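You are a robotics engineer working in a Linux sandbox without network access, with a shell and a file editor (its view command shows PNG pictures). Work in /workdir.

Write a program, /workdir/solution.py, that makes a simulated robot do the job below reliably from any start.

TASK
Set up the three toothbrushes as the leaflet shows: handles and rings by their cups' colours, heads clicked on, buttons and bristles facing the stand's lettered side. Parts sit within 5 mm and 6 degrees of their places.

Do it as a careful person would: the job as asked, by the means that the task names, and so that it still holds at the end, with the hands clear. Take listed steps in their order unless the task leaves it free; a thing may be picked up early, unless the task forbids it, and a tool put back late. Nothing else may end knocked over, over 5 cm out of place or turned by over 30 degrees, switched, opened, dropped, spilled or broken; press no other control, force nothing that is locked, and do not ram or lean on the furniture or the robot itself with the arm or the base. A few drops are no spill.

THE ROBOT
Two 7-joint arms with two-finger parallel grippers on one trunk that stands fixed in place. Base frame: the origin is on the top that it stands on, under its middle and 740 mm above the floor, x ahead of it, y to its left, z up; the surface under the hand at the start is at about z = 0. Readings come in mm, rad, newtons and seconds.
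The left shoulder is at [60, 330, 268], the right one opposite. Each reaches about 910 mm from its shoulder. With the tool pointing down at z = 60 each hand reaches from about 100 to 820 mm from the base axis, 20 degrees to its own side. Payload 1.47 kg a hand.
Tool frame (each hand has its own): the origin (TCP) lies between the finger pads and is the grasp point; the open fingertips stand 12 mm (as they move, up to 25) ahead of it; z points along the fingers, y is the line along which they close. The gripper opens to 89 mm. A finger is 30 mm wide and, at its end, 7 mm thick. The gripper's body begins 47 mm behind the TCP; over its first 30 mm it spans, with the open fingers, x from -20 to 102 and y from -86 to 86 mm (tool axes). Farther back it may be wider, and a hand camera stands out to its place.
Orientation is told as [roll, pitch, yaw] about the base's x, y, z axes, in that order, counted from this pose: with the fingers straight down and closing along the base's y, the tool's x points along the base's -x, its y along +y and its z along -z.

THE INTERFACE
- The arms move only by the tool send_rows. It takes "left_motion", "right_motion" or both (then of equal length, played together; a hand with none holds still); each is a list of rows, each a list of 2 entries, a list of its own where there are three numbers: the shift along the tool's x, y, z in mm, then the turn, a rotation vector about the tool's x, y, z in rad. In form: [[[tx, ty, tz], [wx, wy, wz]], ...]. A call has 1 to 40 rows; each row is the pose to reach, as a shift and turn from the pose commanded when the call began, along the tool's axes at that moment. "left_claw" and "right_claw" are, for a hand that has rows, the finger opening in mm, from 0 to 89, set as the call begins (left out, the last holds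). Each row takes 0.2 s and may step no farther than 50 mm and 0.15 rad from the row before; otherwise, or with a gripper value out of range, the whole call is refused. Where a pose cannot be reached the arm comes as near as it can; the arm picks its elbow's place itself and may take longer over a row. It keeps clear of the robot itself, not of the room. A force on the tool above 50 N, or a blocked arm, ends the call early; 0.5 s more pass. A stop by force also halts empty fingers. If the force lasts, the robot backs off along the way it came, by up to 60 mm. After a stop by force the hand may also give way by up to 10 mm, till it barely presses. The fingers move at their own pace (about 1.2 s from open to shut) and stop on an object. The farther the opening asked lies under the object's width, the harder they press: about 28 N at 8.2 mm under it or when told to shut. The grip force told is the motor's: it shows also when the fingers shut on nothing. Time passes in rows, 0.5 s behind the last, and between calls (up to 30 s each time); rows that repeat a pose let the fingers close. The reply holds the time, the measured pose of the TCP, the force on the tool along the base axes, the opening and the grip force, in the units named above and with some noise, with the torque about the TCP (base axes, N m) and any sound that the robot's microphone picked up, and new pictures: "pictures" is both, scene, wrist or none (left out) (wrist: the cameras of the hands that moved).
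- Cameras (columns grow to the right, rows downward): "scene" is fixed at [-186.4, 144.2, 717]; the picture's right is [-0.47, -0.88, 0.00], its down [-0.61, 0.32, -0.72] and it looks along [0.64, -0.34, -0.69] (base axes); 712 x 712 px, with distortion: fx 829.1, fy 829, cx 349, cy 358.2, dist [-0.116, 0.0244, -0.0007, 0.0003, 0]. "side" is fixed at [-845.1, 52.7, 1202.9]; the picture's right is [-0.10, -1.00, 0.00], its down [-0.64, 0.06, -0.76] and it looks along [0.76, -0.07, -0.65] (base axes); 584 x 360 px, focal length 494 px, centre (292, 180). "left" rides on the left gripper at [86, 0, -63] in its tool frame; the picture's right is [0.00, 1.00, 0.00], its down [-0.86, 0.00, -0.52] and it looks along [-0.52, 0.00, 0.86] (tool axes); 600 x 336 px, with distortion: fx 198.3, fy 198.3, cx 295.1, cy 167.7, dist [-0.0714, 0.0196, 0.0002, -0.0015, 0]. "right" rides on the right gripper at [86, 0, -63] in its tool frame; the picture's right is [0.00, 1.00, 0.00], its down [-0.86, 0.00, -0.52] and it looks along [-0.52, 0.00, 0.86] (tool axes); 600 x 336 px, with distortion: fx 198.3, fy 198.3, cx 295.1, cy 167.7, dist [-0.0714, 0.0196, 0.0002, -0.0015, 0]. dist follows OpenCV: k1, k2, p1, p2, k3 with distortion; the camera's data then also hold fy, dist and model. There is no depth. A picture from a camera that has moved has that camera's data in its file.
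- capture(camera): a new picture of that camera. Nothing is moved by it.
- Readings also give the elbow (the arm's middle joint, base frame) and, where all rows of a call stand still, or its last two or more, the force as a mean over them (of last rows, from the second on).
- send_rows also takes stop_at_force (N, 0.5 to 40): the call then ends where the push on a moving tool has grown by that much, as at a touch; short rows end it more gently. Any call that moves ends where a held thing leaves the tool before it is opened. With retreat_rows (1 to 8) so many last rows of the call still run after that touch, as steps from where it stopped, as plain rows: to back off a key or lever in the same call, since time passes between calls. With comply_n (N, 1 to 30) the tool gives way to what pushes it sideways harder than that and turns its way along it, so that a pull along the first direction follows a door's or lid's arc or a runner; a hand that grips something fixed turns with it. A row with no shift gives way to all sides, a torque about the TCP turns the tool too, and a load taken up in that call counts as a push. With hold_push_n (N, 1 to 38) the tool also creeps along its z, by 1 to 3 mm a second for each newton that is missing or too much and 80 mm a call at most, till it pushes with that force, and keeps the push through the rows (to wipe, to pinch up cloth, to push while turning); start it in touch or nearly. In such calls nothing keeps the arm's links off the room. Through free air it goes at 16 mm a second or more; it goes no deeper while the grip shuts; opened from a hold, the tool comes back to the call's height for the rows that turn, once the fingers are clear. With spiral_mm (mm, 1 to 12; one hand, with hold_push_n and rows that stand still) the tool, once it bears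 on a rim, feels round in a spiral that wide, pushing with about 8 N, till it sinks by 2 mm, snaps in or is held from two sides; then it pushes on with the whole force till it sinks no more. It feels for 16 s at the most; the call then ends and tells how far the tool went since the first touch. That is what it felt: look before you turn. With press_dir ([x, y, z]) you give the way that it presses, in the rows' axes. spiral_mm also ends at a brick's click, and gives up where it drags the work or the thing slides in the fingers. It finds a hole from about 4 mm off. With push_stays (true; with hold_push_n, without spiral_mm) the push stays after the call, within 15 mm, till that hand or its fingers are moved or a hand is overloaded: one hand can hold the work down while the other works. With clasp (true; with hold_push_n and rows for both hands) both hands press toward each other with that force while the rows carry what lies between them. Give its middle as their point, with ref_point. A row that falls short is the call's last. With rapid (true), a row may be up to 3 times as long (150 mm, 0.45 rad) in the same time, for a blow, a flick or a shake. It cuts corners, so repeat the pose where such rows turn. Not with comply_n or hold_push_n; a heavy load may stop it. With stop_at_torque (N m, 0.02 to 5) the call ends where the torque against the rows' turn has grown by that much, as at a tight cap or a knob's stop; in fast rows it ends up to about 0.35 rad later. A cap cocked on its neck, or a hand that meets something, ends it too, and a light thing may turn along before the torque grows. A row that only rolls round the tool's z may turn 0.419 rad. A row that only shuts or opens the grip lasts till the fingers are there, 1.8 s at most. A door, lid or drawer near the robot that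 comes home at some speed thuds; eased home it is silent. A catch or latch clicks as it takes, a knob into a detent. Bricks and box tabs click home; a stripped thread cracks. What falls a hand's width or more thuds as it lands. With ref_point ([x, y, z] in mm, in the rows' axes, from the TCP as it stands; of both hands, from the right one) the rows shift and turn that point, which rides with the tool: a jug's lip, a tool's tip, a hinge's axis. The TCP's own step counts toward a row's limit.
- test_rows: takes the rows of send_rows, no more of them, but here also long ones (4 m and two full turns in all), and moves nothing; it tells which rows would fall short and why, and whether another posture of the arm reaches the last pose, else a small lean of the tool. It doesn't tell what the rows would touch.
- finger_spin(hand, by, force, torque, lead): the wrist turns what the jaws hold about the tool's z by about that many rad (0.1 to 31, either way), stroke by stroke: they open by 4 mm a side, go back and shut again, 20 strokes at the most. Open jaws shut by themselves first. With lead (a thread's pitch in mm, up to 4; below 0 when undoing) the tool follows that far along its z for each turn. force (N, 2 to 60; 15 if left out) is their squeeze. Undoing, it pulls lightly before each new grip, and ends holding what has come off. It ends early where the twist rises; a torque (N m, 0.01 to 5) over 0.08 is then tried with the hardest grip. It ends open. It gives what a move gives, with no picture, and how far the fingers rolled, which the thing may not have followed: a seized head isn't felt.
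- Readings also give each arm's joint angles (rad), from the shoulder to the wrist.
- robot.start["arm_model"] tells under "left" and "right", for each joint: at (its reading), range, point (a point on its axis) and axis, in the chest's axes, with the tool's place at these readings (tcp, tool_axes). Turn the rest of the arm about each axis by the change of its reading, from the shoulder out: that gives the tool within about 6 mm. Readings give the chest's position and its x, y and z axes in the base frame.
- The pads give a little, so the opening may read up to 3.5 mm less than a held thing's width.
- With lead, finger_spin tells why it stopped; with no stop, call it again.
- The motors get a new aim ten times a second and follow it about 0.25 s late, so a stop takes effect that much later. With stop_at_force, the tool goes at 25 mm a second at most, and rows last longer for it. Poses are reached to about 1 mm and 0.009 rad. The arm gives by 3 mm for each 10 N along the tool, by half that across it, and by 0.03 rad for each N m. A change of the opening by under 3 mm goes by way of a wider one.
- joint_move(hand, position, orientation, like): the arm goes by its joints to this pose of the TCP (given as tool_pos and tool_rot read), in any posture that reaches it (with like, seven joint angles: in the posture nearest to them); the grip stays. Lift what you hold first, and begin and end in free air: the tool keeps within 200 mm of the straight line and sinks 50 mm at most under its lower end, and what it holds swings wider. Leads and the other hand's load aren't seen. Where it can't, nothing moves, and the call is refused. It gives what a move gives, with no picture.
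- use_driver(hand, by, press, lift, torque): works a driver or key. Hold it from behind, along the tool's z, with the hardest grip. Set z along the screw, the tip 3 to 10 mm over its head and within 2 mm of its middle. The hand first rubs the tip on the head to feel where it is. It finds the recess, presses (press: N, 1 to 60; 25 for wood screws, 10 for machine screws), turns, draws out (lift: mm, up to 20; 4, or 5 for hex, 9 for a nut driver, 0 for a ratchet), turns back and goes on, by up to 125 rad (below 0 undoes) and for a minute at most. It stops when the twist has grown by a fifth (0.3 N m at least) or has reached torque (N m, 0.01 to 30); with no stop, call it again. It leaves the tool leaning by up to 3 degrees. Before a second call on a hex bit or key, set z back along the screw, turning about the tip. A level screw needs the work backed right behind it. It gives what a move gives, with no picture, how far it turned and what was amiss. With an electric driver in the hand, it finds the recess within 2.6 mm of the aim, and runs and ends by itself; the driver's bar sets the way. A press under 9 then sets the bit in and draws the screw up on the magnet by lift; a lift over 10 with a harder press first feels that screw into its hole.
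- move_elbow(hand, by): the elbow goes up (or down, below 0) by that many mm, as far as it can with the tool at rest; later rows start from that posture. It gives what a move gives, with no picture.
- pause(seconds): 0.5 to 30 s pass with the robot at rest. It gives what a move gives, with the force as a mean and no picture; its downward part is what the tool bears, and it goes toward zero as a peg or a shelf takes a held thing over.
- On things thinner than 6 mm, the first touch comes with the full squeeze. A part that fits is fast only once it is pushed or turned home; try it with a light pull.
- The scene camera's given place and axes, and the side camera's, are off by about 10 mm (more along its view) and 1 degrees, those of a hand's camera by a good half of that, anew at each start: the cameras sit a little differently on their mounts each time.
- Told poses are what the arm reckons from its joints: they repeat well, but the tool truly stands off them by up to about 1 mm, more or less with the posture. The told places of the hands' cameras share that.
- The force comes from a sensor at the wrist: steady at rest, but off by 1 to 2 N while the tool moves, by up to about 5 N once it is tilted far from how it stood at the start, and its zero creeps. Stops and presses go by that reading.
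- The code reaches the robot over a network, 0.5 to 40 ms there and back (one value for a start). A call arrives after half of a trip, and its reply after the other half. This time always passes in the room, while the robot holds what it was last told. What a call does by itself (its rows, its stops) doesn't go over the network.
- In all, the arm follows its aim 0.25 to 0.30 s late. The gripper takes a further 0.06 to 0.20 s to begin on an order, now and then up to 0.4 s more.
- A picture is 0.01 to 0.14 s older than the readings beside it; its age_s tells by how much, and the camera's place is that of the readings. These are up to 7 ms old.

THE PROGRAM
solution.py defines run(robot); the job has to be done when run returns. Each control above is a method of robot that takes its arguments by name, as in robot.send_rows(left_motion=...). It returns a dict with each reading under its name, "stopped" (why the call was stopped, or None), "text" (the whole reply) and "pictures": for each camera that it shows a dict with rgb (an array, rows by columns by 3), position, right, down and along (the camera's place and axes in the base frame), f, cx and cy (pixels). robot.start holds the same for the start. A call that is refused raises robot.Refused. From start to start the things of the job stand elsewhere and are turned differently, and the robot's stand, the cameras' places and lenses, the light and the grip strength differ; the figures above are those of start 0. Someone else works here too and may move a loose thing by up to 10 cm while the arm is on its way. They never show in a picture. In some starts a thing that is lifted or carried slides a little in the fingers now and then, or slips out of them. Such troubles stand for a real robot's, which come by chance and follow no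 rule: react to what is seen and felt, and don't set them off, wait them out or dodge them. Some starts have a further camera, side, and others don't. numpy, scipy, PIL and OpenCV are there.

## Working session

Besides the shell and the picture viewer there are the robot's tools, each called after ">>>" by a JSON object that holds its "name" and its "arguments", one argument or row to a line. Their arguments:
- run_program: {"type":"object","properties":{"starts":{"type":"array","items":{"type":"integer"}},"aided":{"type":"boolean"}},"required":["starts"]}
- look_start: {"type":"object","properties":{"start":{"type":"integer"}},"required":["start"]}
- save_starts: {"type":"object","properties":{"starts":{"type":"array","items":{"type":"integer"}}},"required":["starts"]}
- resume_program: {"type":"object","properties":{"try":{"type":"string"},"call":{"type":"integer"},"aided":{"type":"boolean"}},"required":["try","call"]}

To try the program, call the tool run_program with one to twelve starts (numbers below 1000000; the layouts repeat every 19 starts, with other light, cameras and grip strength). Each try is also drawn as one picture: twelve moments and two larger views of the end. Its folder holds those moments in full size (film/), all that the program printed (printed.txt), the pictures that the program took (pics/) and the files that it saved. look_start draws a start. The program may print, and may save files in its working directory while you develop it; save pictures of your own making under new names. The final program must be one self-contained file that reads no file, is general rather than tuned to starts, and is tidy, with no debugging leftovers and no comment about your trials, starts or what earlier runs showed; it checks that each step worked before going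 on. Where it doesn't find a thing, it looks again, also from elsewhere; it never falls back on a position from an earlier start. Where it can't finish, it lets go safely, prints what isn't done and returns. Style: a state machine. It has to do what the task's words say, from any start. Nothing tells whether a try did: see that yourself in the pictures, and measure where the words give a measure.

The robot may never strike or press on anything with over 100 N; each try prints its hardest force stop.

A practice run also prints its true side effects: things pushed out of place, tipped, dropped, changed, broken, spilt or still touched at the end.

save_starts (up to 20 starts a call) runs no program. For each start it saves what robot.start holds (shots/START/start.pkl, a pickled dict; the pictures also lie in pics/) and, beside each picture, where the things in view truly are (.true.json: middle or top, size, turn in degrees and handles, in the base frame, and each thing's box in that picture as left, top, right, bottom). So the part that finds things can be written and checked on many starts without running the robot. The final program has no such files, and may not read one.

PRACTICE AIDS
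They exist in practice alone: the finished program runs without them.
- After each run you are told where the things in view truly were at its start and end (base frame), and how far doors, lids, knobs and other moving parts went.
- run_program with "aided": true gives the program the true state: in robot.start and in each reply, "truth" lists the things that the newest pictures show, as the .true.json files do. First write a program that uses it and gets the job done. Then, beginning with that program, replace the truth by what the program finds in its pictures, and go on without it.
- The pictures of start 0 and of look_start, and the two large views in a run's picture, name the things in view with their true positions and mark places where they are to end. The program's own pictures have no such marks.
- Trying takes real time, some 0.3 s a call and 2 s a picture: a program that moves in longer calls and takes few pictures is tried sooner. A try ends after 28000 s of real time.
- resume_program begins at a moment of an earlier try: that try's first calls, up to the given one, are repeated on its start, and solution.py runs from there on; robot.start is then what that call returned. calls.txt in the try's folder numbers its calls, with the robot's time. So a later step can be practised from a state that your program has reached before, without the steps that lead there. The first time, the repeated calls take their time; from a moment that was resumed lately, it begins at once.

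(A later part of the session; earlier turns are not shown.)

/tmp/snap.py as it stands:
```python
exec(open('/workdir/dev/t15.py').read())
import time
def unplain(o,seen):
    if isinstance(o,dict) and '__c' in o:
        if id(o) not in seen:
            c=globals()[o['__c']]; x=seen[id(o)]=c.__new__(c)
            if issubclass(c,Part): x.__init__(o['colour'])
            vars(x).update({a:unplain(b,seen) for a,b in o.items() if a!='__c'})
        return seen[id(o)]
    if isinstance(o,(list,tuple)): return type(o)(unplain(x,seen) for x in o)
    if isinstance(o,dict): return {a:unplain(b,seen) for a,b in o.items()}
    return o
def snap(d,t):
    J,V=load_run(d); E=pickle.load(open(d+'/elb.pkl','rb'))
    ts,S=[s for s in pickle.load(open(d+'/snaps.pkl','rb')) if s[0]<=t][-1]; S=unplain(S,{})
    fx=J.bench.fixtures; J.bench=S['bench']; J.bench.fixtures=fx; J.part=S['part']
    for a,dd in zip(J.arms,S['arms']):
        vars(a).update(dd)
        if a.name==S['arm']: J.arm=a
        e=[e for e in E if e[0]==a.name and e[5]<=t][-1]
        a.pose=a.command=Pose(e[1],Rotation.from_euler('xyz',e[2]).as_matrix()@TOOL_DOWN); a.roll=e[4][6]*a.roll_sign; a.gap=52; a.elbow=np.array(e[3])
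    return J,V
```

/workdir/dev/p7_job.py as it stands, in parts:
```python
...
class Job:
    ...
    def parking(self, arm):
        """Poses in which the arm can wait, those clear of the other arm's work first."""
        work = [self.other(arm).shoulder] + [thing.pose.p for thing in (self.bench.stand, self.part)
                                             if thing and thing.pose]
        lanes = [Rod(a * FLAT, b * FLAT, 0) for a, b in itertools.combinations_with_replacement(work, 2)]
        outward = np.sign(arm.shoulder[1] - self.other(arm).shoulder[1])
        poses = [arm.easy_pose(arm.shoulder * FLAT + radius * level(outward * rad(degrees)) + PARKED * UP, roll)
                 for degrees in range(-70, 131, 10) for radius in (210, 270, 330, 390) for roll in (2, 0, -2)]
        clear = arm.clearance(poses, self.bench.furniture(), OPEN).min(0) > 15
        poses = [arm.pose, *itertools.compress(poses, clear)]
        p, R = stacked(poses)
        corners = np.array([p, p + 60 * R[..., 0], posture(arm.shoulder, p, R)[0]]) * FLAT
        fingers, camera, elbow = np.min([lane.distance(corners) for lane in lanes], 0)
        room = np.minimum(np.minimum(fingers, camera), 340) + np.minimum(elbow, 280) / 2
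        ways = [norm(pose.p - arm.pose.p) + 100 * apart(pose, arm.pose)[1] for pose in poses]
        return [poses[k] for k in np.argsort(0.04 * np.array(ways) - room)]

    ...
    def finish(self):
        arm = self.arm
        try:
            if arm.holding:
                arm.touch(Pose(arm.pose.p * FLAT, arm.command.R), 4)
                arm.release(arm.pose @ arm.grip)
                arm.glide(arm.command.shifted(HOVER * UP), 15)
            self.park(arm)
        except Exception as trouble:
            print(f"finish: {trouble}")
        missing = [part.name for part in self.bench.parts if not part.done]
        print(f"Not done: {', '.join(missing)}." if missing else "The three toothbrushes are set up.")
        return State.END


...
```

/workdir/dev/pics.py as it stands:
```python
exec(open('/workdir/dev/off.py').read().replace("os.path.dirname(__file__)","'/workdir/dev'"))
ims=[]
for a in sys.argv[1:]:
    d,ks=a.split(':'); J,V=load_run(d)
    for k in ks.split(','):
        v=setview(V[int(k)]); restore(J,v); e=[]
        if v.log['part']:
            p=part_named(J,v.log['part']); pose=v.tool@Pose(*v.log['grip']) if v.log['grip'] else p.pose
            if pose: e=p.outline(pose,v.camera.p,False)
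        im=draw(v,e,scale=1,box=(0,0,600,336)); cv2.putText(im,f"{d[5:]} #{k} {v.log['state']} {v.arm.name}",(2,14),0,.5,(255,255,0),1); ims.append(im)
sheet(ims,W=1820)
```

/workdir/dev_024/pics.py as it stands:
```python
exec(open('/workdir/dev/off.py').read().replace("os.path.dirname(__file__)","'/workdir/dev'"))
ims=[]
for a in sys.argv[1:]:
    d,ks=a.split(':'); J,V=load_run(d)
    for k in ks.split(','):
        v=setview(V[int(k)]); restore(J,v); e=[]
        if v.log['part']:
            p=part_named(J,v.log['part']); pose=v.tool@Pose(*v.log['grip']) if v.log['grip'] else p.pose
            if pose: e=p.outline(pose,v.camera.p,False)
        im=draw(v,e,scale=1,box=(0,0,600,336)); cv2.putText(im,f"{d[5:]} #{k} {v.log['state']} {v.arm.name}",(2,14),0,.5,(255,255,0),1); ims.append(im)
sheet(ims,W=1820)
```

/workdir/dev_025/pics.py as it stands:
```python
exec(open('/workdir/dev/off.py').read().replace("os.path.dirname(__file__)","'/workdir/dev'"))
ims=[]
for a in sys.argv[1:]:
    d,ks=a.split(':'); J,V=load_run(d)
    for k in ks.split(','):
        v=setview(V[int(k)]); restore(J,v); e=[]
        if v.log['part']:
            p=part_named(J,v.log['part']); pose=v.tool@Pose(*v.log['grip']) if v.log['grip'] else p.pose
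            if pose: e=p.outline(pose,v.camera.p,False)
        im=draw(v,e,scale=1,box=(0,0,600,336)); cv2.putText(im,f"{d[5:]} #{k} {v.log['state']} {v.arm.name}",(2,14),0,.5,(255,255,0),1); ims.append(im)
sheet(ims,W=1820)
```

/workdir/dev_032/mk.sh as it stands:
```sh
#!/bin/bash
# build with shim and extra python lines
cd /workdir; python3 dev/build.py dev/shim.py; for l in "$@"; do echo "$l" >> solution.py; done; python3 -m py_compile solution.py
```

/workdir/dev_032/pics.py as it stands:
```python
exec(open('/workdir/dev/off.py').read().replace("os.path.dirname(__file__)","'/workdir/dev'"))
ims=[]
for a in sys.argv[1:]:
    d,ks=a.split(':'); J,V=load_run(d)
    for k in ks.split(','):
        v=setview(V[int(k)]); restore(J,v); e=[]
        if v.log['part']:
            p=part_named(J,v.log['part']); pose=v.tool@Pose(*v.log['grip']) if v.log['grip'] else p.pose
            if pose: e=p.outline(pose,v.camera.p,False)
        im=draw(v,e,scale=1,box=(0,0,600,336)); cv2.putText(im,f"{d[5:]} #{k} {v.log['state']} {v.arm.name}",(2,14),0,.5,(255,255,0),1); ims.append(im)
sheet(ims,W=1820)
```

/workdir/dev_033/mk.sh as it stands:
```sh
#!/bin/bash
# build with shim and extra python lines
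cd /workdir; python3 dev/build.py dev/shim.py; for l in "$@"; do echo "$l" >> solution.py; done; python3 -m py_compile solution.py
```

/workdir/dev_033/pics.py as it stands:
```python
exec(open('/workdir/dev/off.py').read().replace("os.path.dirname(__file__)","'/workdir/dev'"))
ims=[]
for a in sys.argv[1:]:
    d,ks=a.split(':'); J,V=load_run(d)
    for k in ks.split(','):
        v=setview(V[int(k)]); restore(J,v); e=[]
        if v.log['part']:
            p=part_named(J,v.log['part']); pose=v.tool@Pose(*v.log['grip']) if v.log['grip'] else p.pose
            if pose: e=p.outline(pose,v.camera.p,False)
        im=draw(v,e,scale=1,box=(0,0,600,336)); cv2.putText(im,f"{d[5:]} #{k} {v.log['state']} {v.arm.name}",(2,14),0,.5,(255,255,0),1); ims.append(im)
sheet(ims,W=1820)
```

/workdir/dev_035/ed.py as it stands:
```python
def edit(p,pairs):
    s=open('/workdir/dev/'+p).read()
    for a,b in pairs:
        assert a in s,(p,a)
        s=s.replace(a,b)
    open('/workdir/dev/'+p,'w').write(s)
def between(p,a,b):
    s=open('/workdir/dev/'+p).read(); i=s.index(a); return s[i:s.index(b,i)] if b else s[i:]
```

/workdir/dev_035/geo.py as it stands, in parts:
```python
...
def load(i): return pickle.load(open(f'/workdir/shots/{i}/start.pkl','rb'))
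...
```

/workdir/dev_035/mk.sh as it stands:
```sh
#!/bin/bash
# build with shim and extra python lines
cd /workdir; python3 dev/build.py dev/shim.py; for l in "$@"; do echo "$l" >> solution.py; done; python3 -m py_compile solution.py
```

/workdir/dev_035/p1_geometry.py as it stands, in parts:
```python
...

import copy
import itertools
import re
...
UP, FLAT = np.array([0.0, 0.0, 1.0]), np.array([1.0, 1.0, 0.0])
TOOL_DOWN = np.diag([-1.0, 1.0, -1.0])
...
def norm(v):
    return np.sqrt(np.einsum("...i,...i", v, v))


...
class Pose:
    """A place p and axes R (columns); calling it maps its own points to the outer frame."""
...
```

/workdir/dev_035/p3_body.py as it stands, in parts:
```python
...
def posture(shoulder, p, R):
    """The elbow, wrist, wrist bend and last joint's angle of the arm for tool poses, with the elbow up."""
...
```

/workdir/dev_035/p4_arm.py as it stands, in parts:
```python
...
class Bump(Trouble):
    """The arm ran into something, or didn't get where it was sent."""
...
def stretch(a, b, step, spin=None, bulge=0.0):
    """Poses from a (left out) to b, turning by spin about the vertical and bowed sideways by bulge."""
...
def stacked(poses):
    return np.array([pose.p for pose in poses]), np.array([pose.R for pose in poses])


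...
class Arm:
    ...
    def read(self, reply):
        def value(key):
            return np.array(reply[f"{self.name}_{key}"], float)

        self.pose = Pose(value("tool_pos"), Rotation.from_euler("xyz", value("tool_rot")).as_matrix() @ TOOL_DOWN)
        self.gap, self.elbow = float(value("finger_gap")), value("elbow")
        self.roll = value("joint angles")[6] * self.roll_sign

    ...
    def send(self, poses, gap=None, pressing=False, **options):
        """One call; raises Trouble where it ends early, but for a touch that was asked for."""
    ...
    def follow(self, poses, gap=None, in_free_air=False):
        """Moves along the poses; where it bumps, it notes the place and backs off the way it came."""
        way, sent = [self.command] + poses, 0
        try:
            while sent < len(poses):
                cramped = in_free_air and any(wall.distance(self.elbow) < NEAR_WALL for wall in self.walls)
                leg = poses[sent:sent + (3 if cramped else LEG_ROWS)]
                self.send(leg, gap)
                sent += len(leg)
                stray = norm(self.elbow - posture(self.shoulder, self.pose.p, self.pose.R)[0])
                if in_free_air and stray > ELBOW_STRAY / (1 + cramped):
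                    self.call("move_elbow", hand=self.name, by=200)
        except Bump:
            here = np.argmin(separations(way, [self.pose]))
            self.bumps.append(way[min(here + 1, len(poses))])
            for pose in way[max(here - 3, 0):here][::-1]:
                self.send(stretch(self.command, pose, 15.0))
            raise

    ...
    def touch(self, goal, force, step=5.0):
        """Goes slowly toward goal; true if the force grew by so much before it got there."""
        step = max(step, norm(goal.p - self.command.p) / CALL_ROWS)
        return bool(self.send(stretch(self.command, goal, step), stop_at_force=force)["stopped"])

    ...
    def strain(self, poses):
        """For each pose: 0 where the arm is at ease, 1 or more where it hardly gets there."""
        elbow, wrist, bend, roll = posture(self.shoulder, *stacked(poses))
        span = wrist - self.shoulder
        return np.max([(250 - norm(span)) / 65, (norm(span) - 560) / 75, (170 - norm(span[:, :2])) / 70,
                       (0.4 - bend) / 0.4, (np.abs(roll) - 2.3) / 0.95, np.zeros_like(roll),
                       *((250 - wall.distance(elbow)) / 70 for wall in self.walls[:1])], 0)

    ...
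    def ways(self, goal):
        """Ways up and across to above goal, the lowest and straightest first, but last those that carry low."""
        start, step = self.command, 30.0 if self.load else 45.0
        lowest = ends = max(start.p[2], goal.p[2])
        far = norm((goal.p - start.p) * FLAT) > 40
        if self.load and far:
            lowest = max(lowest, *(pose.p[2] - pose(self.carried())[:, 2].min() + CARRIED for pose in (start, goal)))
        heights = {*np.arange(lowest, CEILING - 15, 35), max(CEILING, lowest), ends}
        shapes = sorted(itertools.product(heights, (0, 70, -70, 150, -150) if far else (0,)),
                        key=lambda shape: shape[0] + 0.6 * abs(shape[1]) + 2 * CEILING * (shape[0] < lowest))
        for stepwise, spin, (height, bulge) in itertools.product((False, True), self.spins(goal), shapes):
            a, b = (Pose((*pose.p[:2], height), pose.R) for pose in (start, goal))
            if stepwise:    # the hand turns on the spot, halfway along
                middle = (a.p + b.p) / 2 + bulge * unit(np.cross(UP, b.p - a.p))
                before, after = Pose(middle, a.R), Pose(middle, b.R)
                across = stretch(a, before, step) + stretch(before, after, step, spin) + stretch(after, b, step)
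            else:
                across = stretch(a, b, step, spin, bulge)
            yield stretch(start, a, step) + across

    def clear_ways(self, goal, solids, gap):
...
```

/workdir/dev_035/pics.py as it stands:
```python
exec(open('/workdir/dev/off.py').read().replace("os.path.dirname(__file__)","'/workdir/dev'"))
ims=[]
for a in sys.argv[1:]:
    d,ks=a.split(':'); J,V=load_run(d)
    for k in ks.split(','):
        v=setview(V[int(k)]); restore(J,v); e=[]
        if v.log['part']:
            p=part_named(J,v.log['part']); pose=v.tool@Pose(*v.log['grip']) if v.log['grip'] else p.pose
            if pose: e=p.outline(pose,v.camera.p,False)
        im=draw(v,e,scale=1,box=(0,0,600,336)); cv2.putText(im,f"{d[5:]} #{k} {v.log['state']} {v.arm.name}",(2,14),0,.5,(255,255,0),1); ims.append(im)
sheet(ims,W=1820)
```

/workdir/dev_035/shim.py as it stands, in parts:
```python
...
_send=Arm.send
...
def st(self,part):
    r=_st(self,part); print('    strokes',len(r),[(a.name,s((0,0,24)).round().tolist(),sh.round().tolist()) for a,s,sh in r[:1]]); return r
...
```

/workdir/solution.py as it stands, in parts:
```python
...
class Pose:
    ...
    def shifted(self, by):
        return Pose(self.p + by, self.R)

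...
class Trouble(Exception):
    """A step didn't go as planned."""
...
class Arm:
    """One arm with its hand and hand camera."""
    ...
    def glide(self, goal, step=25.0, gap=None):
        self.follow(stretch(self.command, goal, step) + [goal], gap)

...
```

```bash
cd /workdir; cat > /tmp/t4.py <<'E'
exec(open('/tmp/snap.py').read())
J,V=snap('runs/035_start158',340); a=J.arms[0]
E=pickle.load(open('runs/035_start158/elb.pkl','rb'))
for e in E:
    if 343<e[5]<385:
        p=Pose(e[1],Rotation.from_euler('xyz',e[2]).as_matrix()@TOOL_DOWN); el,w,b,r=posture(a.shoulder,p.p,p.R)
        print(e[5],np.round(e[1]),'lean',round(np.degrees(np.arccos(-p.R[2,2]))),'J',np.array(e[4]),'model bend %.2f roll %.2f'%(b,r),'strain',a.strain([p]),'stray',round(norm(el-e[3])))
print(a.shoulder,[ (w.normals,w.offsets) for w in a.walls])
# all runs: distribution of lean, and joints
import collections
for d in sorted(glob.glob('runs/03[2-5]_*')):
    if not os.path.exists(d+'/elb.pkl'): continue
    E=pickle.load(open(d+'/elb.pkl','rb')); Q=np.array([e[4] for e in E])
    lean=np.array([np.degrees(np.arccos((Rotation.from_euler('xyz',e[2]).as_matrix())[2,2])) for e in E])
    if np.abs(Q[:,[0,2]]).max()>2.8 or Q[:,5].min()<.15 or lean.max()>70: print(d[5:],'maxlean',lean.max().round(),'|J1|',np.abs(Q[:,0]).max(),'|J3|',np.abs(Q[:,2]).max(),'|J5|',np.abs(Q[:,4]).max(),'minJ6',Q[:,5].min(),'at lean',lean[Q[:,5].argmin()].round())
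E
python3 /tmp/t4.py
```

```text
343.8 [280.  66.  47.] lean 15 J [ 0.38 -0.12  0.53  2.91 -0.04  0.08  0.29] model bend 0.09 roll -0.71 strain [0.76] stray 19
346.1 [281.  66. 263.] lean 15 J [ 0.57 -0.69  0.29  2.59  0.18  0.97  0.06] model bend 0.82 roll -0.27 strain [0.2] stray 65
347.3 [288.  30. 290.] lean 23 J [ 0.61 -0.69  0.29  2.57  0.2   0.84 -0.02] model bend 0.74 roll -0.20 strain [0.28] stray 62
349.5 [298. -23. 289.] lean 36 J [ 0.95 -0.58  0.03  2.66  0.01  0.44  0.01] model bend 0.43 roll -0.03 strain [0.28] stray 5
350.7 [309. -77. 290.] lean 48 J [ 1.26 -0.42 -0.23  2.67  0.16  0.05 -0.28] model bend 0.10 roll 1.03 strain [0.76] stray 28
352.1 [ 320. -131.  289.] lean 61 J [ 2.21 -0.46 -1.14  2.61  0.15 -0.29 -0.6 ] model bend 0.20 roll 2.06 strain [0.51] stray 124
355.0 [ 331. -185.  289.] lean 73 J [ 2.85 -0.52 -1.97  2.37 -0.83 -0.56  0.05] model bend 0.54 roll 2.36 strain [0.06] stray 158
357.6 [ 337. -234.  290.] lean 83 J [ 2.99 -0.95 -2.    2.11 -1.1  -0.51 -0.04] model bend 0.78 roll 2.45 strain [0.16] stray 242
358.4 [ 337. -220.  290.] lean 82 J [ 2.96 -0.84 -2.01  2.19 -0.99 -0.56 -0.07] model bend 0.74 roll 2.44 strain [0.15] stray 225
359.4 [ 334. -202.  290.] lean 77 J [ 2.91 -0.69 -2.    2.29 -0.88 -0.57 -0.05] model bend 0.65 roll 2.41 strain [0.11] stray 197
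360.4 [ 331. -184.  290.] lean 73 J [ 2.83 -0.54 -1.94  2.38 -0.8  -0.55  0.  ] model bend 0.55 roll 2.36 strain [0.06] stray 164
367.2 [ 330. -230.  336.] lean 73 J [ 2.9  -0.55 -1.87  2.23 -0.74 -0.41  0.04] model bend 0.44 roll 2.21 strain [0.] stray 159
375.5 [ 266. -230.  339.] lean 73 J [ 2.93 -0.32 -1.84  2.36 -0.6  -0.53  0.11] model bend 0.34 roll 2.34 strain [0.15] stray 105
383.6 [ 331. -230.  343.] lean 73 J [ 2.88 -0.55 -1.85  2.22 -0.75 -0.38  0.04] model bend 0.44 roll 2.18 strain [0.] stray 160
[ 60.1 330.  268. ] [(array([[-0.71, -0.71, -0.  ]]), array([-528.82])), (array([[ 0.71, -0.71, -0.  ]]), array([-451.54])), (array([[-0.71,  0.71,  0.  ]]), array([-1037.02]))]
032_start34 maxlean 79.0 |J1| 1.412 |J3| 1.265 |J5| 2.342 minJ6 -0.026 at lean 30.0
032_start35 maxlean nan |J1| 2.971 |J3| 2.946 |J5| 1.225 minJ6 0.038 at lean 25.0
032_start36 maxlean 61.0 |J1| 1.784 |J3| 1.168 |J5| 1.1 minJ6 -0.03 at lean 24.0
032_start37 maxlean 76.0 |J1| 1.641 |J3| 1.147 |J5| 1.679 minJ6 -0.017 at lean 42.0
032_start39 maxlean 76.0 |J1| 2.704 |J3| 1.11 |J5| 1.892 minJ6 0.171 at lean 24.0
032_start41 maxlean nan |J1| 3.044 |J3| 2.047 |J5| 1.342 minJ6 -0.052 at lean 57.0
032_start42 maxlean 89.0 |J1| 1.763 |J3| 1.475 |J5| 1.815 minJ6 -0.021 at lean 15.0
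032_start44 maxlean 91.0 |J1| 1.89 |J3| 1.005 |J5| 1.391 minJ6 -0.021 at lean 24.0
035_start150 maxlean 62.0 |J1| 2.108 |J3| 1.325 |J5| 1.758 minJ6 -0.028 at lean 24.0
035_start154 maxlean 25.0 |J1| 1.283 |J3| 0.974 |J5| 0.449 minJ6 0.096 at lean 24.0
035_start156 maxlean 74.0 |J1| 2.955 |J3| 3.063 |J5| 1.468 minJ6 0.316 at lean 24.0
035_start157 maxlean nan |J1| 3.065 |J3| 3.025 |J5| 1.361 minJ6 0.201 at lean 25.0
035_start158 maxlean 83.0 |J1| 3.061 |J3| 2.014 |J5| 1.103 minJ6 -0.569 at lean 77.0/tmp/t4.py:14: RuntimeWarning: invalid value encountered in arccos
  lean=np.array([np.degrees(np.arccos((Rotation.from_euler('xyz',e[2]).as_matrix())[2,2])) for e in E])
```

```bash
cd /workdir; cat > /tmp/e3.py <<'E'
exec(open('/workdir/dev/ed.py').read())
edit('p4_arm.py',[('''        self.roll = value("joint angles")[6] * self.roll_sign''','''        self.bend, self.roll = value("joint angles")[5:] * (1, self.roll_sign)'''),
('''        way, sent = [self.command] + poses, 0
''','''        way, sent, least_bend = [self.command] + poses, 0, min(self.bend, 0) - 0.15
'''),
('''                sent += len(leg)
''','''                sent += len(leg)
                if self.bend < least_bend:
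                    raise Bump(f"the {self.name} wrist bends the wrong way")
'''),
('''            for pose in way[max(here - 3, 0):here][::-1]:
                self.send(stretch(self.command, pose, 15.0))
''','''            for count, pose in enumerate(way[:here][::-1]):
                if count < 3 or self.bend < 0.1:
                    self.send(stretch(self.command, pose, 15.0))
'''),
('''        elbow, wrist, bend, roll = posture(self.shoulder, *stacked(poses))
        span = wrist - self.shoulder
''','''        p, R = stacked(poses)
        elbow, wrist, bend, roll = posture(self.shoulder, p, R)
        span = wrist - self.shoulder
'''),
('''(np.abs(roll) - 2.3) / 0.95, np.zeros_like(roll),''','''(np.abs(roll) - 2.3) / 0.95, (R[:, 2, 2] + 0.5) / 0.6, np.zeros_like(roll),'''),
('''            yield stretch(start, a, step) + across
''','''            bend = posture(self.shoulder, *stacked([a] + across))[2]
            if bend.min() > min(bend[0], bend[-1], 0.3) - 0.05:     # the wrist doesn't straighten on the way
                yield stretch(start, a, step) + across
''')])
edit('p7_job.py',[('''                arm.touch(Pose(arm.pose.p * FLAT, arm.command.R), 4)
                arm.release''','''                with contextlib.suppress(Bump):
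                    arm.touch(Pose(arm.pose.p * FLAT, arm.command.R), 4)
                arm.release''')])
edit('p1_geometry.py',[('import copy\n','import contextlib\nimport copy\n')])
E
python3 /tmp/e3.py; sed -n 1,22p dev/p1_geometry.py; grep -v '^\.\.\.\.' runs/035_start162/printed.txt | grep -A14 'FORCED DROP head for the pink' | cut -c1-150; ls runs/035_start162 runs/035_start162/film
```

```text
"""Sets up three toothbrushes on their charging stand: all handles, then all rings, then all heads.

The hand cameras map the bench and are calibrated on the stand. Each part is found by fitting a model of its
outline to the pictures, measured again in the fingers, lowered by feel, and inspected in its place. What has
been moved or has fallen is searched for, stood up and taken anew. Job, at the end, is the state machine.
"""

import contextlib
import copy
import itertools
import re
from enum import Enum, auto

import cv2
import numpy as np
from scipy.spatial.transform import Rotation

UP, FLAT = np.array([0.0, 0.0, 1.0]), np.array([1.0, 1.0, 0.0])
TOOL_DOWN = np.diag([-1.0, 1.0, -1.0])
COLOURS = ("yellow", "pink", "teal")


    FORCED DROP head for the pink handle [ 380.9 -107.2  326.3]
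      ! 782.3 heard: thud
carry (head for the pink handle): something fell
[782s/1125] recover head for the pink handle
[789s/1131] search head for the pink handle
    find [65, 66, 67] [ 87.2 392.1   7.9] err [-285.8  493.1  -41.6] yaw -0.5 tilt 89.0/0
[808s/1156] locate head for the pink handle
locate (head for the pink handle): no hand can look at it
[808s/1156] recover head for the pink handle
[818s/1165] locate head for the pink handle
locate (head for the pink handle): no hand can look at it
[818s/1166] recover head for the pink handle
[825s/1172] search head for the pink handle
    find [68, 69, 70] [-16.9 340.6   8. ] err [-389.9  441.5  -41.5] yaw -146.6 tilt 89.2/0
[853s/1205] locate head for the pink handle
runs/035_start162:
calls.txt
elb.pkl
film
film.png
log.pkl
pics
printed.txt
snaps.pkl
solution.py
why.pkl

runs/035_start162/film:
00_0s.png
01_38s.png
02_73s.png
03_162s.png
04_233s.png
05_331s.png
06_456s.png
07_625s.png
08_815s.png
09_1006s.png
10_1174s.png
11_1329s.png
```

```bash
cd /workdir; grep -v '^\.\.\.\.' runs/035_start162/printed.txt | sed -n '/FORCED DROP head for the pink/,$p' | grep -E 'find|LYING|STANDING.*pin|\): ' | cut -c1-130 | head -30; python3 dev/pics.py runs/035_start162:65,66,67,68,69,70,71,72,109
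```

```text
carry (head for the pink handle): something fell
    find [65, 66, 67] [ 87.2 392.1   7.9] err [-285.8  493.1  -41.6] yaw -0.5 tilt 89.0/0
locate (head for the pink handle): no hand can look at it
locate (head for the pink handle): no hand can look at it
    find [68, 69, 70] [-16.9 340.6   8. ] err [-389.9  441.5  -41.5] yaw -146.6 tilt 89.2/0
locate (head for the pink handle): no hand can look at it
locate (head for the pink handle): no hand can look at it
    find [71, 72, 73] [ 133.  -602.2   39.6] err [-397.  -347.2  -12.4] yaw -15.0 tilt 0.0/0
    find [74, 75, 76] False
    find [77, 78, 79] [-204.6  327.3    7.5] err [-542.3  425.5 -187.9] yaw 1.7 tilt 105.7/0
locate (head for the pink handle): no hand can look at it
locate (head for the pink handle): no hand can look at it
    find [80, 81, 82] [387.3 -78.1  39.5] err [13.2 21.8 -8.5] yaw 99.0 tilt 0.0/0
    find [83, 84, 85] [ 572.8 -301.3    8. ] err [ 43.8 -45.3 -45.4] yaw 72.7 tilt 89.7/0
    #86 head for the pin LYING x1 a=0.03 at [ 572.9 -301.2    8.1] err [ 43.9 -45.2 -45.3] yaw 72.7 tilt 90.0/0
    #87 head for the pin LYING x1 a=0.50 at [ 567.6 -306.6    1.4] err [ 38.5 -50.5 -52. ] yaw 66.5 tilt 94.7/0
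    #88 head for the pin LYING x1 a=0.54 at [ 602.3 -320.7   20.4] err [ 73.3 -64.8 -33.1] yaw 78.2 tilt 88.2/0
    find [86, 87, 88] [ 582.8 -133.6   22.7] err [ 53.8 122.4 -30.8] yaw 179.6 tilt 88.4/0
    #89 head for the pin LYING x1 a=0.33 at [ 570.9 -137.     8.1] err [ 41.9 119.  -45.3] yaw -168.4 tilt 89.6/0
    #90 head for the pin LYING x1 a=0.53 at [ 567.2 -121.5   31.8] err [ 38.5 135.2 -21.4] yaw -159.3 tilt 63.8/0
    #91 head for the pin LYING x1 a=0.71 at [ 587.8 -141.3    8.1] err [ 58.8 114.7 -45.4] yaw -1.1 tilt 90.0/0
    find [89, 90, 91] [325.6   0.5  14.9] err [-46.9 101.2 -34.4] yaw -143.6 tilt 66.4/0
    #92 head for the pin LYING x1 a=0.19 at [321.5 -21.5  15.1] err [-51.1  79.3 -34.3] yaw -170.4 tilt 72.1/0
    #93 head for the pin LYING x1 a=0.58 at [322.5  -0.5   8.1] err [-50.5 100.5 -41.4] yaw -139.0 tilt 89.9/0
    #94 head for the pin LYING x1 a=0.25 at [323.1   1.7   8.1] err [-49.9 102.7 -41.3] yaw -135.0 tilt 89.9/0
    find [92, 93, 94] [297.9 361.1   8.1] err [-75.1 462.1 -41.3] yaw -48.9 tilt 90.2/0
locate (head for the pink handle): no hand can look at it
locate (head for the pink handle): no hand can look at it
    find [95, 96, 97] [-27.6 368.3   8.2] err [-400.5  469.3  -41.3] yaw -144.0 tilt 89.1/0
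locate (head for the pink handle): no hand can look at it
```

View /tmp/a.png

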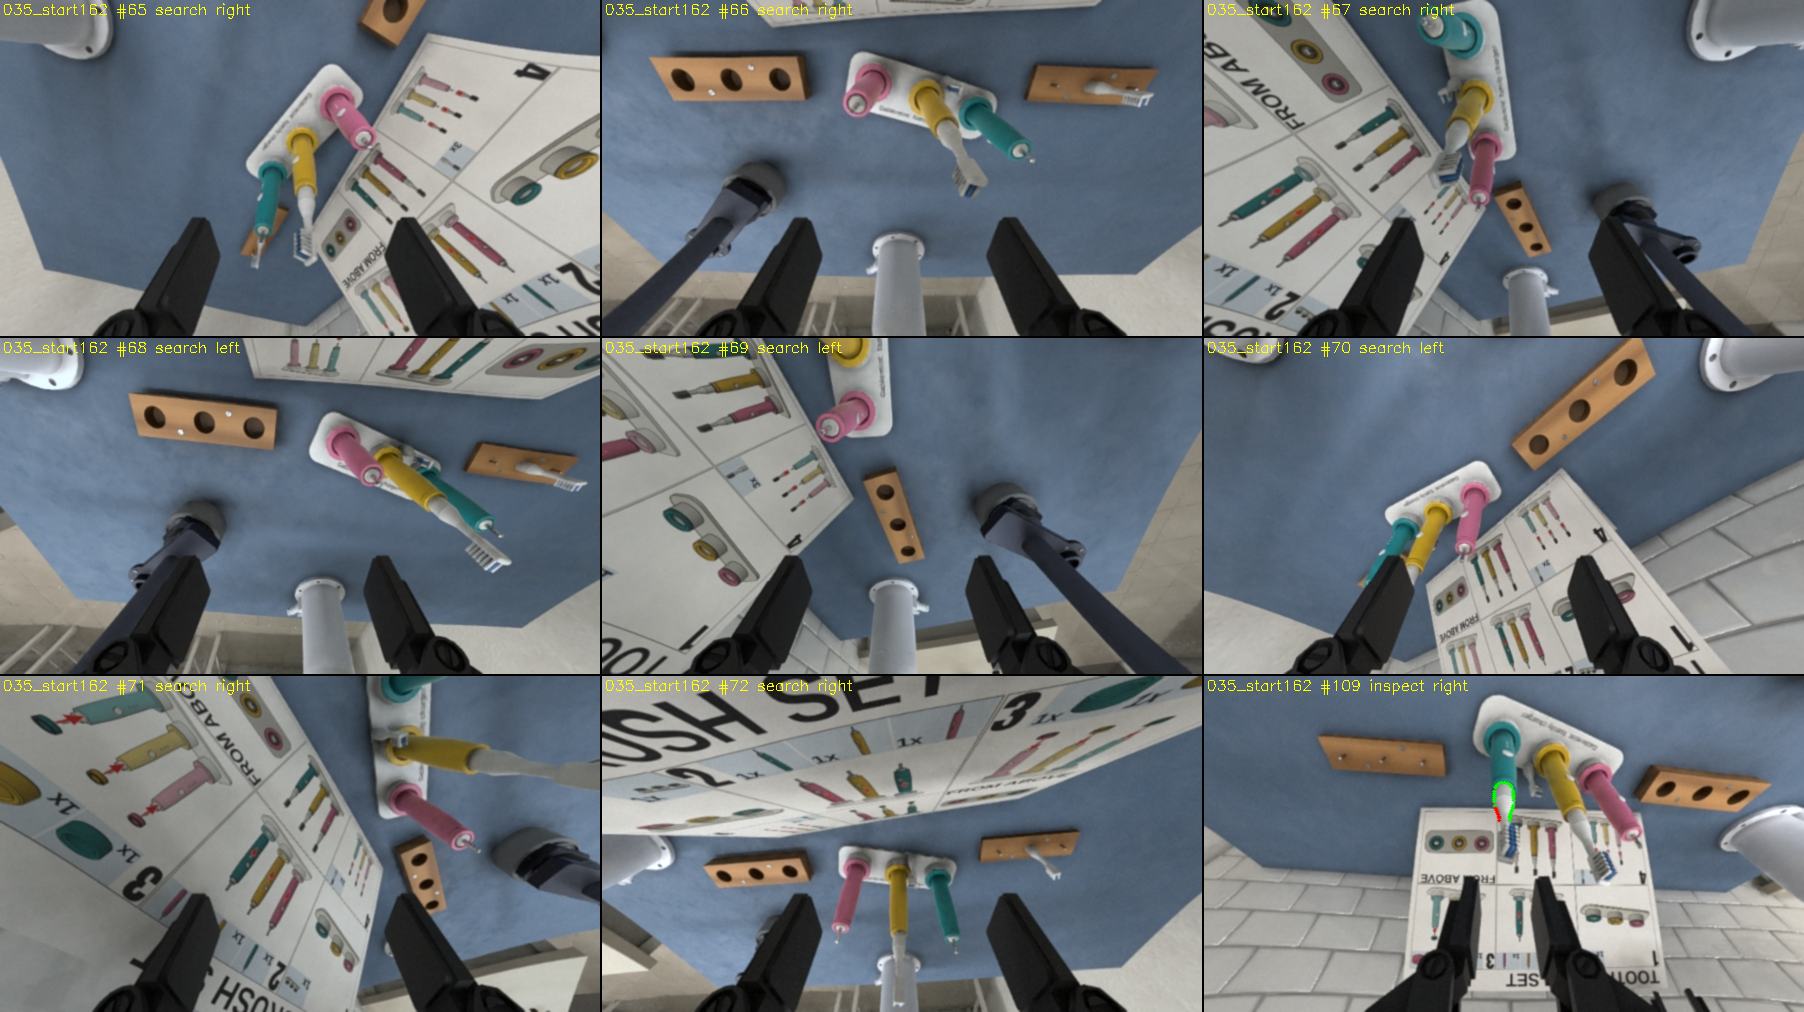

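```bash
cd /workdir; cat >> dev/shim.py <<'E'
ON_PLATE={}
_follow2=Arm.follow
def follow2(self,poses,gap=None,in_free_air=False):
    J=G['job']
    if self.load and in_free_air and not J.setting_down and ON_PLATE.get(self.load.name,0)>0 and norm((poses[-1].p-self.command.p)[:2])>100:
        ON_PLATE[self.load.name]-=1
        rng=np.random.default_rng(int(abs(poses[-1].p[0]*1000))); st=J.bench.stand.pose
        _follow2(self,poses,gap,True)
        while True:
            q=np.array([rng.uniform(-110,110),rng.uniform(-45,35),0])
            if min(norm(q-(x,0,0)) for x in (-76,0,76))>30 and norm((st(q)-self.command(self.grip.p))*FLAT)<70: break
        self.glide(self.command.shifted((st(q)-self.command(self.grip.p))*FLAT))
        print('    FORCED DROP on plate',self.load.name,q)
        load,self.load=self.load,None
        _send(self,[self.command]*4,45.0,True); _send(self,[self.command]*6,0.0,True); self.load=load
        raise Trouble('dropped on purpose')
    return _follow2(self,poses,gap,in_free_air)
Arm.follow=follow2
E
bash dev/mk.sh "ON_PLATE.update({'yellow ring':1,'teal ring':1})" "DROPS.update({'pink handle':1})" "MOST_TROUBLES=16" "UNTIL='teal ring'"; python3 -c "import ast;ast.parse(open('/workdir/solution.py').read())"
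```

```text
2233 lines
```

>>> {"name": "run_program", "arguments": {
  "starts": [171,172,173,174,175,176,177,178,179,180],
  "aided": true
}}

```text
start 171: the program ran to its end; ended at 1714 s after 1080 calls; force stops 0; side effects: none; picture: runs/036_start171/film.png
truly, at the start (base frame, mm): charging stand middle [430.0, -117.0, 17.0], turned -99.0 degrees; pink toothbrush handle middle [269.0, 78.0, 88.0], turned -15.0 degrees; pink ring middle [511.0, -245.0, 4.0], turned -56.0 degrees; yellow toothbrush handle middle [318.0, 28.0, 88.0], turned -70.0 degrees; yellow ring middle [228.0, -176.0, 4.0], turned -40.0 degrees; teal toothbrush handle middle [219.0, 127.0, 88.0], turned -35.0 degrees; teal ring middle [257.0, -235.0, 4.0], turned -79.0 degrees; brush head middle [592.0, -248.0, 52.0], turned -65.0 degrees; brush head middle [636.0, -291.0, 52.0], turned -30.0 degrees; brush head middle [678.0, -334.0, 52.0], turned -10.0 degrees; leaflet middle [642.0, 26.0, 133.0], turned -45.0 degrees
truly, at the end (base frame, mm): charging stand middle [430.0, -117.0, 17.0], turned -99.0 degrees; pink toothbrush handle middle [448.0, -44.0, 91.0], turned -100.0 degrees; pink ring middle [448.0, -44.0, 150.0], turned 73.0 degrees; yellow toothbrush handle middle [436.0, -119.0, 91.0], turned -99.0 degrees; yellow ring middle [436.0, -119.0, 150.0], turned -71.0 degrees; teal toothbrush handle middle [425.0, -194.0, 91.0], turned -99.0 degrees; teal ring middle [389.0, -177.0, 12.0], turned 49.0 degrees; brush head middle [434.0, -119.0, 194.0], turned -99.0 degrees; brush head middle [447.0, -44.0, 194.0], turned -99.0 degrees; brush head middle [678.0, -334.0, 52.0], turned -10.0 degrees
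l ring, head for the teal handle.
..............................................................................................................................................................................................................................................................................................................................................................................................................................................................................................................................................................................................................................................................................................................................................................................................................................................................................................................................................................................................................................................................................................................................................................................................................................................................................................................................................................................................................................................................................................................................................................................................................................................................................................................................................................................................................................................................................................................................................................................................................................................................................................................................................................................................................................................................................................................................................................................................................................................................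..................................
pictures 127 troubles 4 done 7 drops 4 tests 200 1 142 real 1830

start 172: the program ran to its end; ended at 827 s after 542 calls; force stops 0; side effects: none; picture: runs/036_start172/film.png
truly, at the start (base frame, mm): charging stand middle [407.0, -133.0, 17.0], turned -80.0 degrees; pink toothbrush handle middle [445.0, 165.0, 88.0], turned -60.0 degrees; pink ring middle [305.0, -241.0, 4.0], turned 166.0 degrees; yellow toothbrush handle middle [445.0, 95.0, 88.0], turned -115.0 degrees; yellow ring middle [361.0, 84.0, 4.0], turned 60.0 degrees; teal toothbrush handle middle [445.0, 235.0, 88.0], turned -80.0 degrees; teal ring middle [266.0, -74.0, 4.0], turned 54.0 degrees; brush head middle [443.0, -294.0, 52.0], turned -110.0 degrees; brush head middle [443.0, -355.0, 52.0], turned -75.0 degrees; brush head middle [444.0, -416.0, 52.0], turned -55.0 degrees; leaflet middle [619.0, -85.0, 133.0], turned -90.0 degrees
truly, at the end (base frame, mm): charging stand middle [407.0, -133.0, 17.0], turned -80.0 degrees; pink toothbrush handle middle [400.0, -56.0, 91.0], turned -79.0 degrees; pink ring middle [400.0, -56.0, 150.0], turned 177.0 degrees; yellow toothbrush handle middle [413.0, -132.0, 91.0], turned -80.0 degrees; yellow ring middle [410.0, -174.0, 12.0], turned -178.0 degrees; teal toothbrush handle middle [427.0, -205.0, 91.0], turned -80.0 degrees; teal ring middle [378.0, -173.0, 12.0], turned 177.0 degrees; brush head middle [443.0, -294.0, 52.0], turned -110.0 degrees; brush head middle [443.0, -355.0, 52.0], turned -75.0 degrees; brush head middle [444.0, -416.0, 52.0], turned -55.0 degrees
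 handle, head for the teal handle.
.............................................................................................................................................................................................................................................................................................................................................................................................................................................................................................................................................................................................................................................................................................................................................................................................................................................................................................................................................................................................................................................................................................................................................................................................................................................................................................................................................................................................................................................................................................................................................................................................................................................................................................................................................................................................................................................................................................................................................................................................................................................................................................................................................................................................................................................................................................................................................................................................................................................................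...................................
pictures 72 troubles 16 done 4 drops 2 tests 133 0 89 real 1066

start 173: the program ran to its end; ended at 857 s after 616 calls; force stops 0; side effects: none; picture: runs/036_start173/film.png
truly, at the start (base frame, mm): charging stand middle [375.0, -178.0, 17.0], turned 109.0 degrees; pink toothbrush handle middle [269.0, 78.0, 88.0], turned -15.0 degrees; pink ring middle [451.0, -356.0, 4.0], turned 159.0 degrees; yellow toothbrush handle middle [318.0, 28.0, 88.0], turned -70.0 degrees; yellow ring middle [202.0, -184.0, 4.0], turned -162.0 degrees; teal toothbrush handle middle [219.0, 127.0, 88.0], turned -35.0 degrees; teal ring middle [317.0, -313.0, 4.0], turned 131.0 degrees; brush head middle [592.0, -248.0, 52.0], turned -65.0 degrees; brush head middle [636.0, -291.0, 52.0], turned -30.0 degrees; brush head middle [678.0, -334.0, 52.0], turned -10.0 degrees; leaflet middle [622.0, -42.0, 133.0], turned -41.0 degrees
truly, at the end (base frame, mm): charging stand middle [375.0, -178.0, 17.0], turned 109.0 degrees; pink toothbrush handle middle [395.0, -253.0, 91.0], turned 109.0 degrees; pink ring middle [395.0, -252.0, 150.0], turned -146.0 degrees; yellow toothbrush handle middle [369.0, -180.0, 91.0], turned 110.0 degrees; yellow ring middle [369.0, -179.0, 150.0], turned 12.0 degrees; teal toothbrush handle middle [345.0, -108.0, 91.0], turned 110.0 degrees; teal ring middle [345.0, -109.0, 150.0], turned 146.0 degrees; brush head middle [592.0, -248.0, 52.0], turned -65.0 degrees; brush head middle [636.0, -291.0, 52.0], turned -30.0 degrees; brush head middle [678.0, -334.0, 52.0], turned -10.0 degrees
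k handle, head for the teal handle.
............................................................................................................................................................................................................................................................................................................................................................................................................................................................................................................................................................................................................................................................................................................................................................................................................................................................................................................................................................................................................................................................................................................................................................................................................................................................................................................................................................................................................................................................................................................................................................................................................................................................................................................................................................................................................................................................................................................................................................................................................................................................................................................................................................................................................................................................................................................................................................................................................................................................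....................................
pictures 72 troubles 4 done 6 drops 1 tests 136 9 96 real 1063

start 174: the program ran to its end; ended at 1056 s after 683 calls; force stops 0; side effects: none; picture: runs/036_start174/film.png
truly, at the start (base frame, mm): charging stand middle [414.0, -88.0, 17.0], turned -98.0 degrees; pink toothbrush handle middle [445.0, 165.0, 88.0], turned -60.0 degrees; pink ring middle [293.0, -169.0, 4.0], turned -138.0 degrees; yellow toothbrush handle middle [445.0, 95.0, 88.0], turned -115.0 degrees; yellow ring middle [304.0, 93.0, 4.0], turned -102.0 degrees; teal toothbrush handle middle [445.0, 235.0, 88.0], turned -80.0 degrees; teal ring middle [228.0, -68.0, 4.0], turned -14.0 degrees; brush head middle [443.0, -294.0, 52.0], turned -110.0 degrees; brush head middle [443.0, -355.0, 52.0], turned -75.0 degrees; brush head middle [444.0, -416.0, 52.0], turned -55.0 degrees; leaflet middle [640.0, -225.0, 133.0], turned -83.0 degrees
truly, at the end (base frame, mm): charging stand middle [414.0, -88.0, 17.0], turned -98.0 degrees; pink toothbrush handle middle [432.0, -14.0, 91.0], turned -98.0 degrees; pink ring middle [432.0, -14.0, 150.0], turned 94.0 degrees; yellow toothbrush handle middle [421.0, -90.0, 91.0], turned -98.0 degrees; yellow ring middle [460.0, -42.0, 12.0], turned -13.0 degrees; teal toothbrush handle middle [410.0, -164.0, 91.0], turned -97.0 degrees; teal ring middle [364.0, -168.0, 12.0], turned 148.0 degrees; brush head middle [443.0, -294.0, 52.0], turned -110.0 degrees; brush head middle [443.0, -355.0, 52.0], turned -75.0 degrees; brush head middle [444.0, -416.0, 52.0], turned -55.0 degrees
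 handle, head for the teal handle.
.............................................................................................................................................................................................................................................................................................................................................................................................................................................................................................................................................................................................................................................................................................................................................................................................................................................................................................................................................................................................................................................................................................................................................................................................................................................................................................................................................................................................................................................................................................................................................................................................................................................................................................................................................................................................................................................................................................................................................................................................................................................................................................................................................................................................................................................................................................................................................................................................................................................................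...................................
pictures 82 troubles 16 done 4 drops 3 tests 156 0 98 real 1241

start 175: the program ran to its end; ended at 799 s after 529 calls; force stops 0; side effects: none; picture: runs/036_start175/film.png
truly, at the start (base frame, mm): charging stand middle [424.0, 255.0, 17.0], turned -151.0 degrees; pink toothbrush handle middle [445.0, 465.0, 88.0], turned -60.0 degrees; pink ring middle [245.0, 181.0, 4.0], turned -178.0 degrees; yellow toothbrush handle middle [445.0, 395.0, 88.0], turned -115.0 degrees; yellow ring middle [294.0, 392.0, 4.0], turned -30.0 degrees; teal toothbrush handle middle [445.0, 535.0, 88.0], turned -80.0 degrees; teal ring middle [168.0, 267.0, 4.0], turned -50.0 degrees; brush head middle [443.0, 6.0, 52.0], turned -110.0 degrees; brush head middle [443.0, -55.0, 52.0], turned -75.0 degrees; brush head middle [444.0, -116.0, 52.0], turned -55.0 degrees; leaflet middle [655.0, 114.0, 133.0], turned -90.0 degrees
truly, at the end (base frame, mm): charging stand middle [424.0, 255.0, 17.0], turned -151.0 degrees; pink toothbrush handle middle [494.0, 287.0, 91.0], turned -151.0 degrees; pink ring middle [494.0, 287.0, 150.0], turned 82.0 degrees; yellow toothbrush handle middle [427.0, 249.0, 91.0], turned -152.0 degrees; yellow ring middle [439.0, 287.0, 12.0], turned -128.0 degrees; teal toothbrush handle middle [361.0, 213.0, 91.0], turned -151.0 degrees; teal ring middle [361.0, 213.0, 150.0], turned -68.0 degrees; brush head middle [443.0, 6.0, 52.0], turned -110.0 degrees; brush head middle [443.0, -55.0, 52.0], turned -75.0 degrees; brush head middle [444.0, -116.0, 52.0], turned -55.0 degrees
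 handle, head for the teal handle.
.............................................................................................................................................................................................................................................................................................................................................................................................................................................................................................................................................................................................................................................................................................................................................................................................................................................................................................................................................................................................................................................................................................................................................................................................................................................................................................................................................................................................................................................................................................................................................................................................................................................................................................................................................................................................................................................................................................................................................................................................................................................................................................................................................................................................................................................................................................................................................................................................................................................................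...................................
pictures 71 troubles 12 done 5 drops 2 tests 121 0 86 real 1055

start 176: the program ran to its end; ended at 1159 s after 874 calls; force stops 0; side effects: none; picture: runs/036_start176/film.png
truly, at the start (base frame, mm): charging stand middle [286.0, -102.0, 17.0], turned 17.0 degrees; pink toothbrush handle middle [127.0, 148.0, 88.0], turned -15.0 degrees; pink ring middle [206.0, -258.0, 4.0], turned -79.0 degrees; yellow toothbrush handle middle [177.0, 99.0, 88.0], turned -70.0 degrees; yellow ring middle [213.0, 35.0, 4.0], turned -40.0 degrees; teal toothbrush handle middle [78.0, 198.0, 88.0], turned -35.0 degrees; teal ring middle [130.0, -168.0, 4.0], turned 131.0 degrees; brush head middle [451.0, -178.0, 52.0], turned -65.0 degrees; brush head middle [494.0, -221.0, 52.0], turned -30.0 degrees; brush head middle [537.0, -263.0, 52.0], turned -10.0 degrees; leaflet middle [522.0, 35.0, 133.0], turned -38.0 degrees
truly, at the end (base frame, mm): charging stand middle [286.0, -102.0, 17.0], turned 17.0 degrees; pink toothbrush handle middle [-2.0, 30.0, 12.0], turned -150.0 degrees; pink ring middle [206.0, -258.0, 4.0], turned -79.0 degrees; yellow toothbrush handle middle [285.0, -96.0, 91.0], turned 17.0 degrees; yellow ring middle [235.0, -89.0, 12.0], turned 30.0 degrees; teal toothbrush handle middle [73.0, 209.0, 89.0], turned -34.0 degrees; teal ring middle [130.0, -168.0, 4.0], turned 131.0 degrees; brush head middle [451.0, -178.0, 52.0], turned -65.0 degrees; brush head middle [494.0, -221.0, 52.0], turned -30.0 degrees; brush head middle [537.0, -263.0, 52.0], turned -10.0 degrees; leaflet middle [522.0, 35.0, 133.0], turned -38.0 degrees
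andle, head for the teal handle.
...............................................................................................................................................................................................................................................................................................................................................................................................................................................................................................................................................................................................................................................................................................................................................................................................................................................................................................................................................................................................................................................................................................................................................................................................................................................................................................................................................................................................................................................................................................................................................................................................................................................................................................................................................................................................................................................................................................................................................................................................................................................................................................................................................................................................................................................................................................................................................................................................................................................................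.................................
pictures 127 troubles 16 done 1 drops 1 tests 181 0 103 real 1310

start 177: the program ran to its end; ended at 742 s after 507 calls; force stops 0; side effects: none; picture: runs/036_start177/film.png
truly, at the start (base frame, mm): charging stand middle [331.0, -74.0, 17.0], turned -74.0 degrees; pink toothbrush handle middle [163.0, 113.0, 88.0], turned -15.0 degrees; pink ring middle [234.0, -151.0, 4.0], turned -110.0 degrees; yellow toothbrush handle middle [212.0, 64.0, 88.0], turned -70.0 degrees; yellow ring middle [120.0, -207.0, 4.0], turned 0.0 degrees; teal toothbrush handle middle [113.0, 163.0, 88.0], turned -35.0 degrees; teal ring middle [243.0, -211.0, 4.0], turned 102.0 degrees; brush head middle [486.0, -213.0, 52.0], turned -65.0 degrees; brush head middle [529.0, -256.0, 52.0], turned -30.0 degrees; brush head middle [572.0, -299.0, 52.0], turned -10.0 degrees; leaflet middle [540.0, 43.0, 133.0], turned -43.0 degrees
truly, at the end (base frame, mm): charging stand middle [331.0, -74.0, 17.0], turned -74.0 degrees; pink toothbrush handle middle [141.0, 129.0, 95.0], turned -33.0 degrees; pink ring middle [234.0, -151.0, 4.0], turned -110.0 degrees; yellow toothbrush handle middle [337.0, -73.0, 91.0], turned -74.0 degrees; yellow ring middle [120.0, -207.0, 4.0], turned 0.0 degrees; teal toothbrush handle middle [129.0, 162.0, 89.0], turned -34.0 degrees; teal ring middle [243.0, -211.0, 4.0], turned 102.0 degrees; brush head middle [486.0, -213.0, 52.0], turned -65.0 degrees; brush head middle [529.0, -256.0, 52.0], turned -30.0 degrees; brush head middle [572.0, -299.0, 52.0], turned -10.0 degrees; leaflet middle [540.0, 43.0, 133.0], turned -43.0 degrees
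 handle, head for the teal handle.
.............................................................................................................................................................................................................................................................................................................................................................................................................................................................................................................................................................................................................................................................................................................................................................................................................................................................................................................................................................................................................................................................................................................................................................................................................................................................................................................................................................................................................................................................................................................................................................................................................................................................................................................................................................................................................................................................................................................................................................................................................................................................................................................................................................................................................................................................................................................................................................................................................................................................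...................................
pictures 49 troubles 16 done 1 drops 0 tests 114 6 108 real 970

start 178: the program ran to its end; ended at 1631 s after 1235 calls; force stops 0; side effects: none; picture: runs/036_start178/film.png
truly, at the start (base frame, mm): charging stand middle [408.0, -119.0, 17.0], turned 104.0 degrees; pink toothbrush handle middle [269.0, 78.0, 88.0], turned -15.0 degrees; pink ring middle [527.0, -245.0, 4.0], turned 104.0 degrees; yellow toothbrush handle middle [318.0, 28.0, 88.0], turned -70.0 degrees; yellow ring middle [260.0, -155.0, 4.0], turned 125.0 degrees; teal toothbrush handle middle [219.0, 127.0, 88.0], turned -35.0 degrees; teal ring middle [342.0, -274.0, 4.0], turned -29.0 degrees; brush head middle [592.0, -248.0, 52.0], turned -65.0 degrees; brush head middle [636.0, -291.0, 52.0], turned -30.0 degrees; brush head middle [678.0, -334.0, 52.0], turned -10.0 degrees; leaflet middle [574.0, 33.0, 133.0], turned -43.0 degrees
truly, at the end (base frame, mm): charging stand middle [408.0, -119.0, 17.0], turned 104.0 degrees; pink toothbrush handle middle [420.0, -193.0, 91.0], turned 102.0 degrees; pink ring middle [420.0, -193.0, 150.0], turned 97.0 degrees; yellow toothbrush handle middle [402.0, -121.0, 91.0], turned 105.0 degrees; yellow ring middle [372.0, -98.0, 12.0], turned 99.0 degrees; teal toothbrush handle middle [383.0, -47.0, 91.0], turned 106.0 degrees; teal ring middle [407.0, -84.0, 12.0], turned -134.0 degrees; brush head middle [592.0, -248.0, 52.0], turned -65.0 degrees; brush head middle [422.0, -193.0, 194.0], turned 105.0 degrees; brush head middle [678.0, -334.0, 52.0], turned -10.0 degrees; leaflet middle [578.0, 37.0, 133.0], turned -43.0 degrees
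andle, head for the teal handle.
...............................................................................................................................................................................................................................................................................................................................................................................................................................................................................................................................................................................................................................................................................................................................................................................................................................................................................................................................................................................................................................................................................................................................................................................................................................................................................................................................................................................................................................................................................................................................................................................................................................................................................................................................................................................................................................................................................................................................................................................................................................................................................................................................................................................................................................................................................................................................................................................................................................................................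.................................
pictures 172 troubles 11 done 5 drops 2 tests 240 0 139 real 1795

start 179: the program ran to its end; ended at 1452 s after 1073 calls; force stops 0; side effects: none; picture: runs/036_start179/film.png
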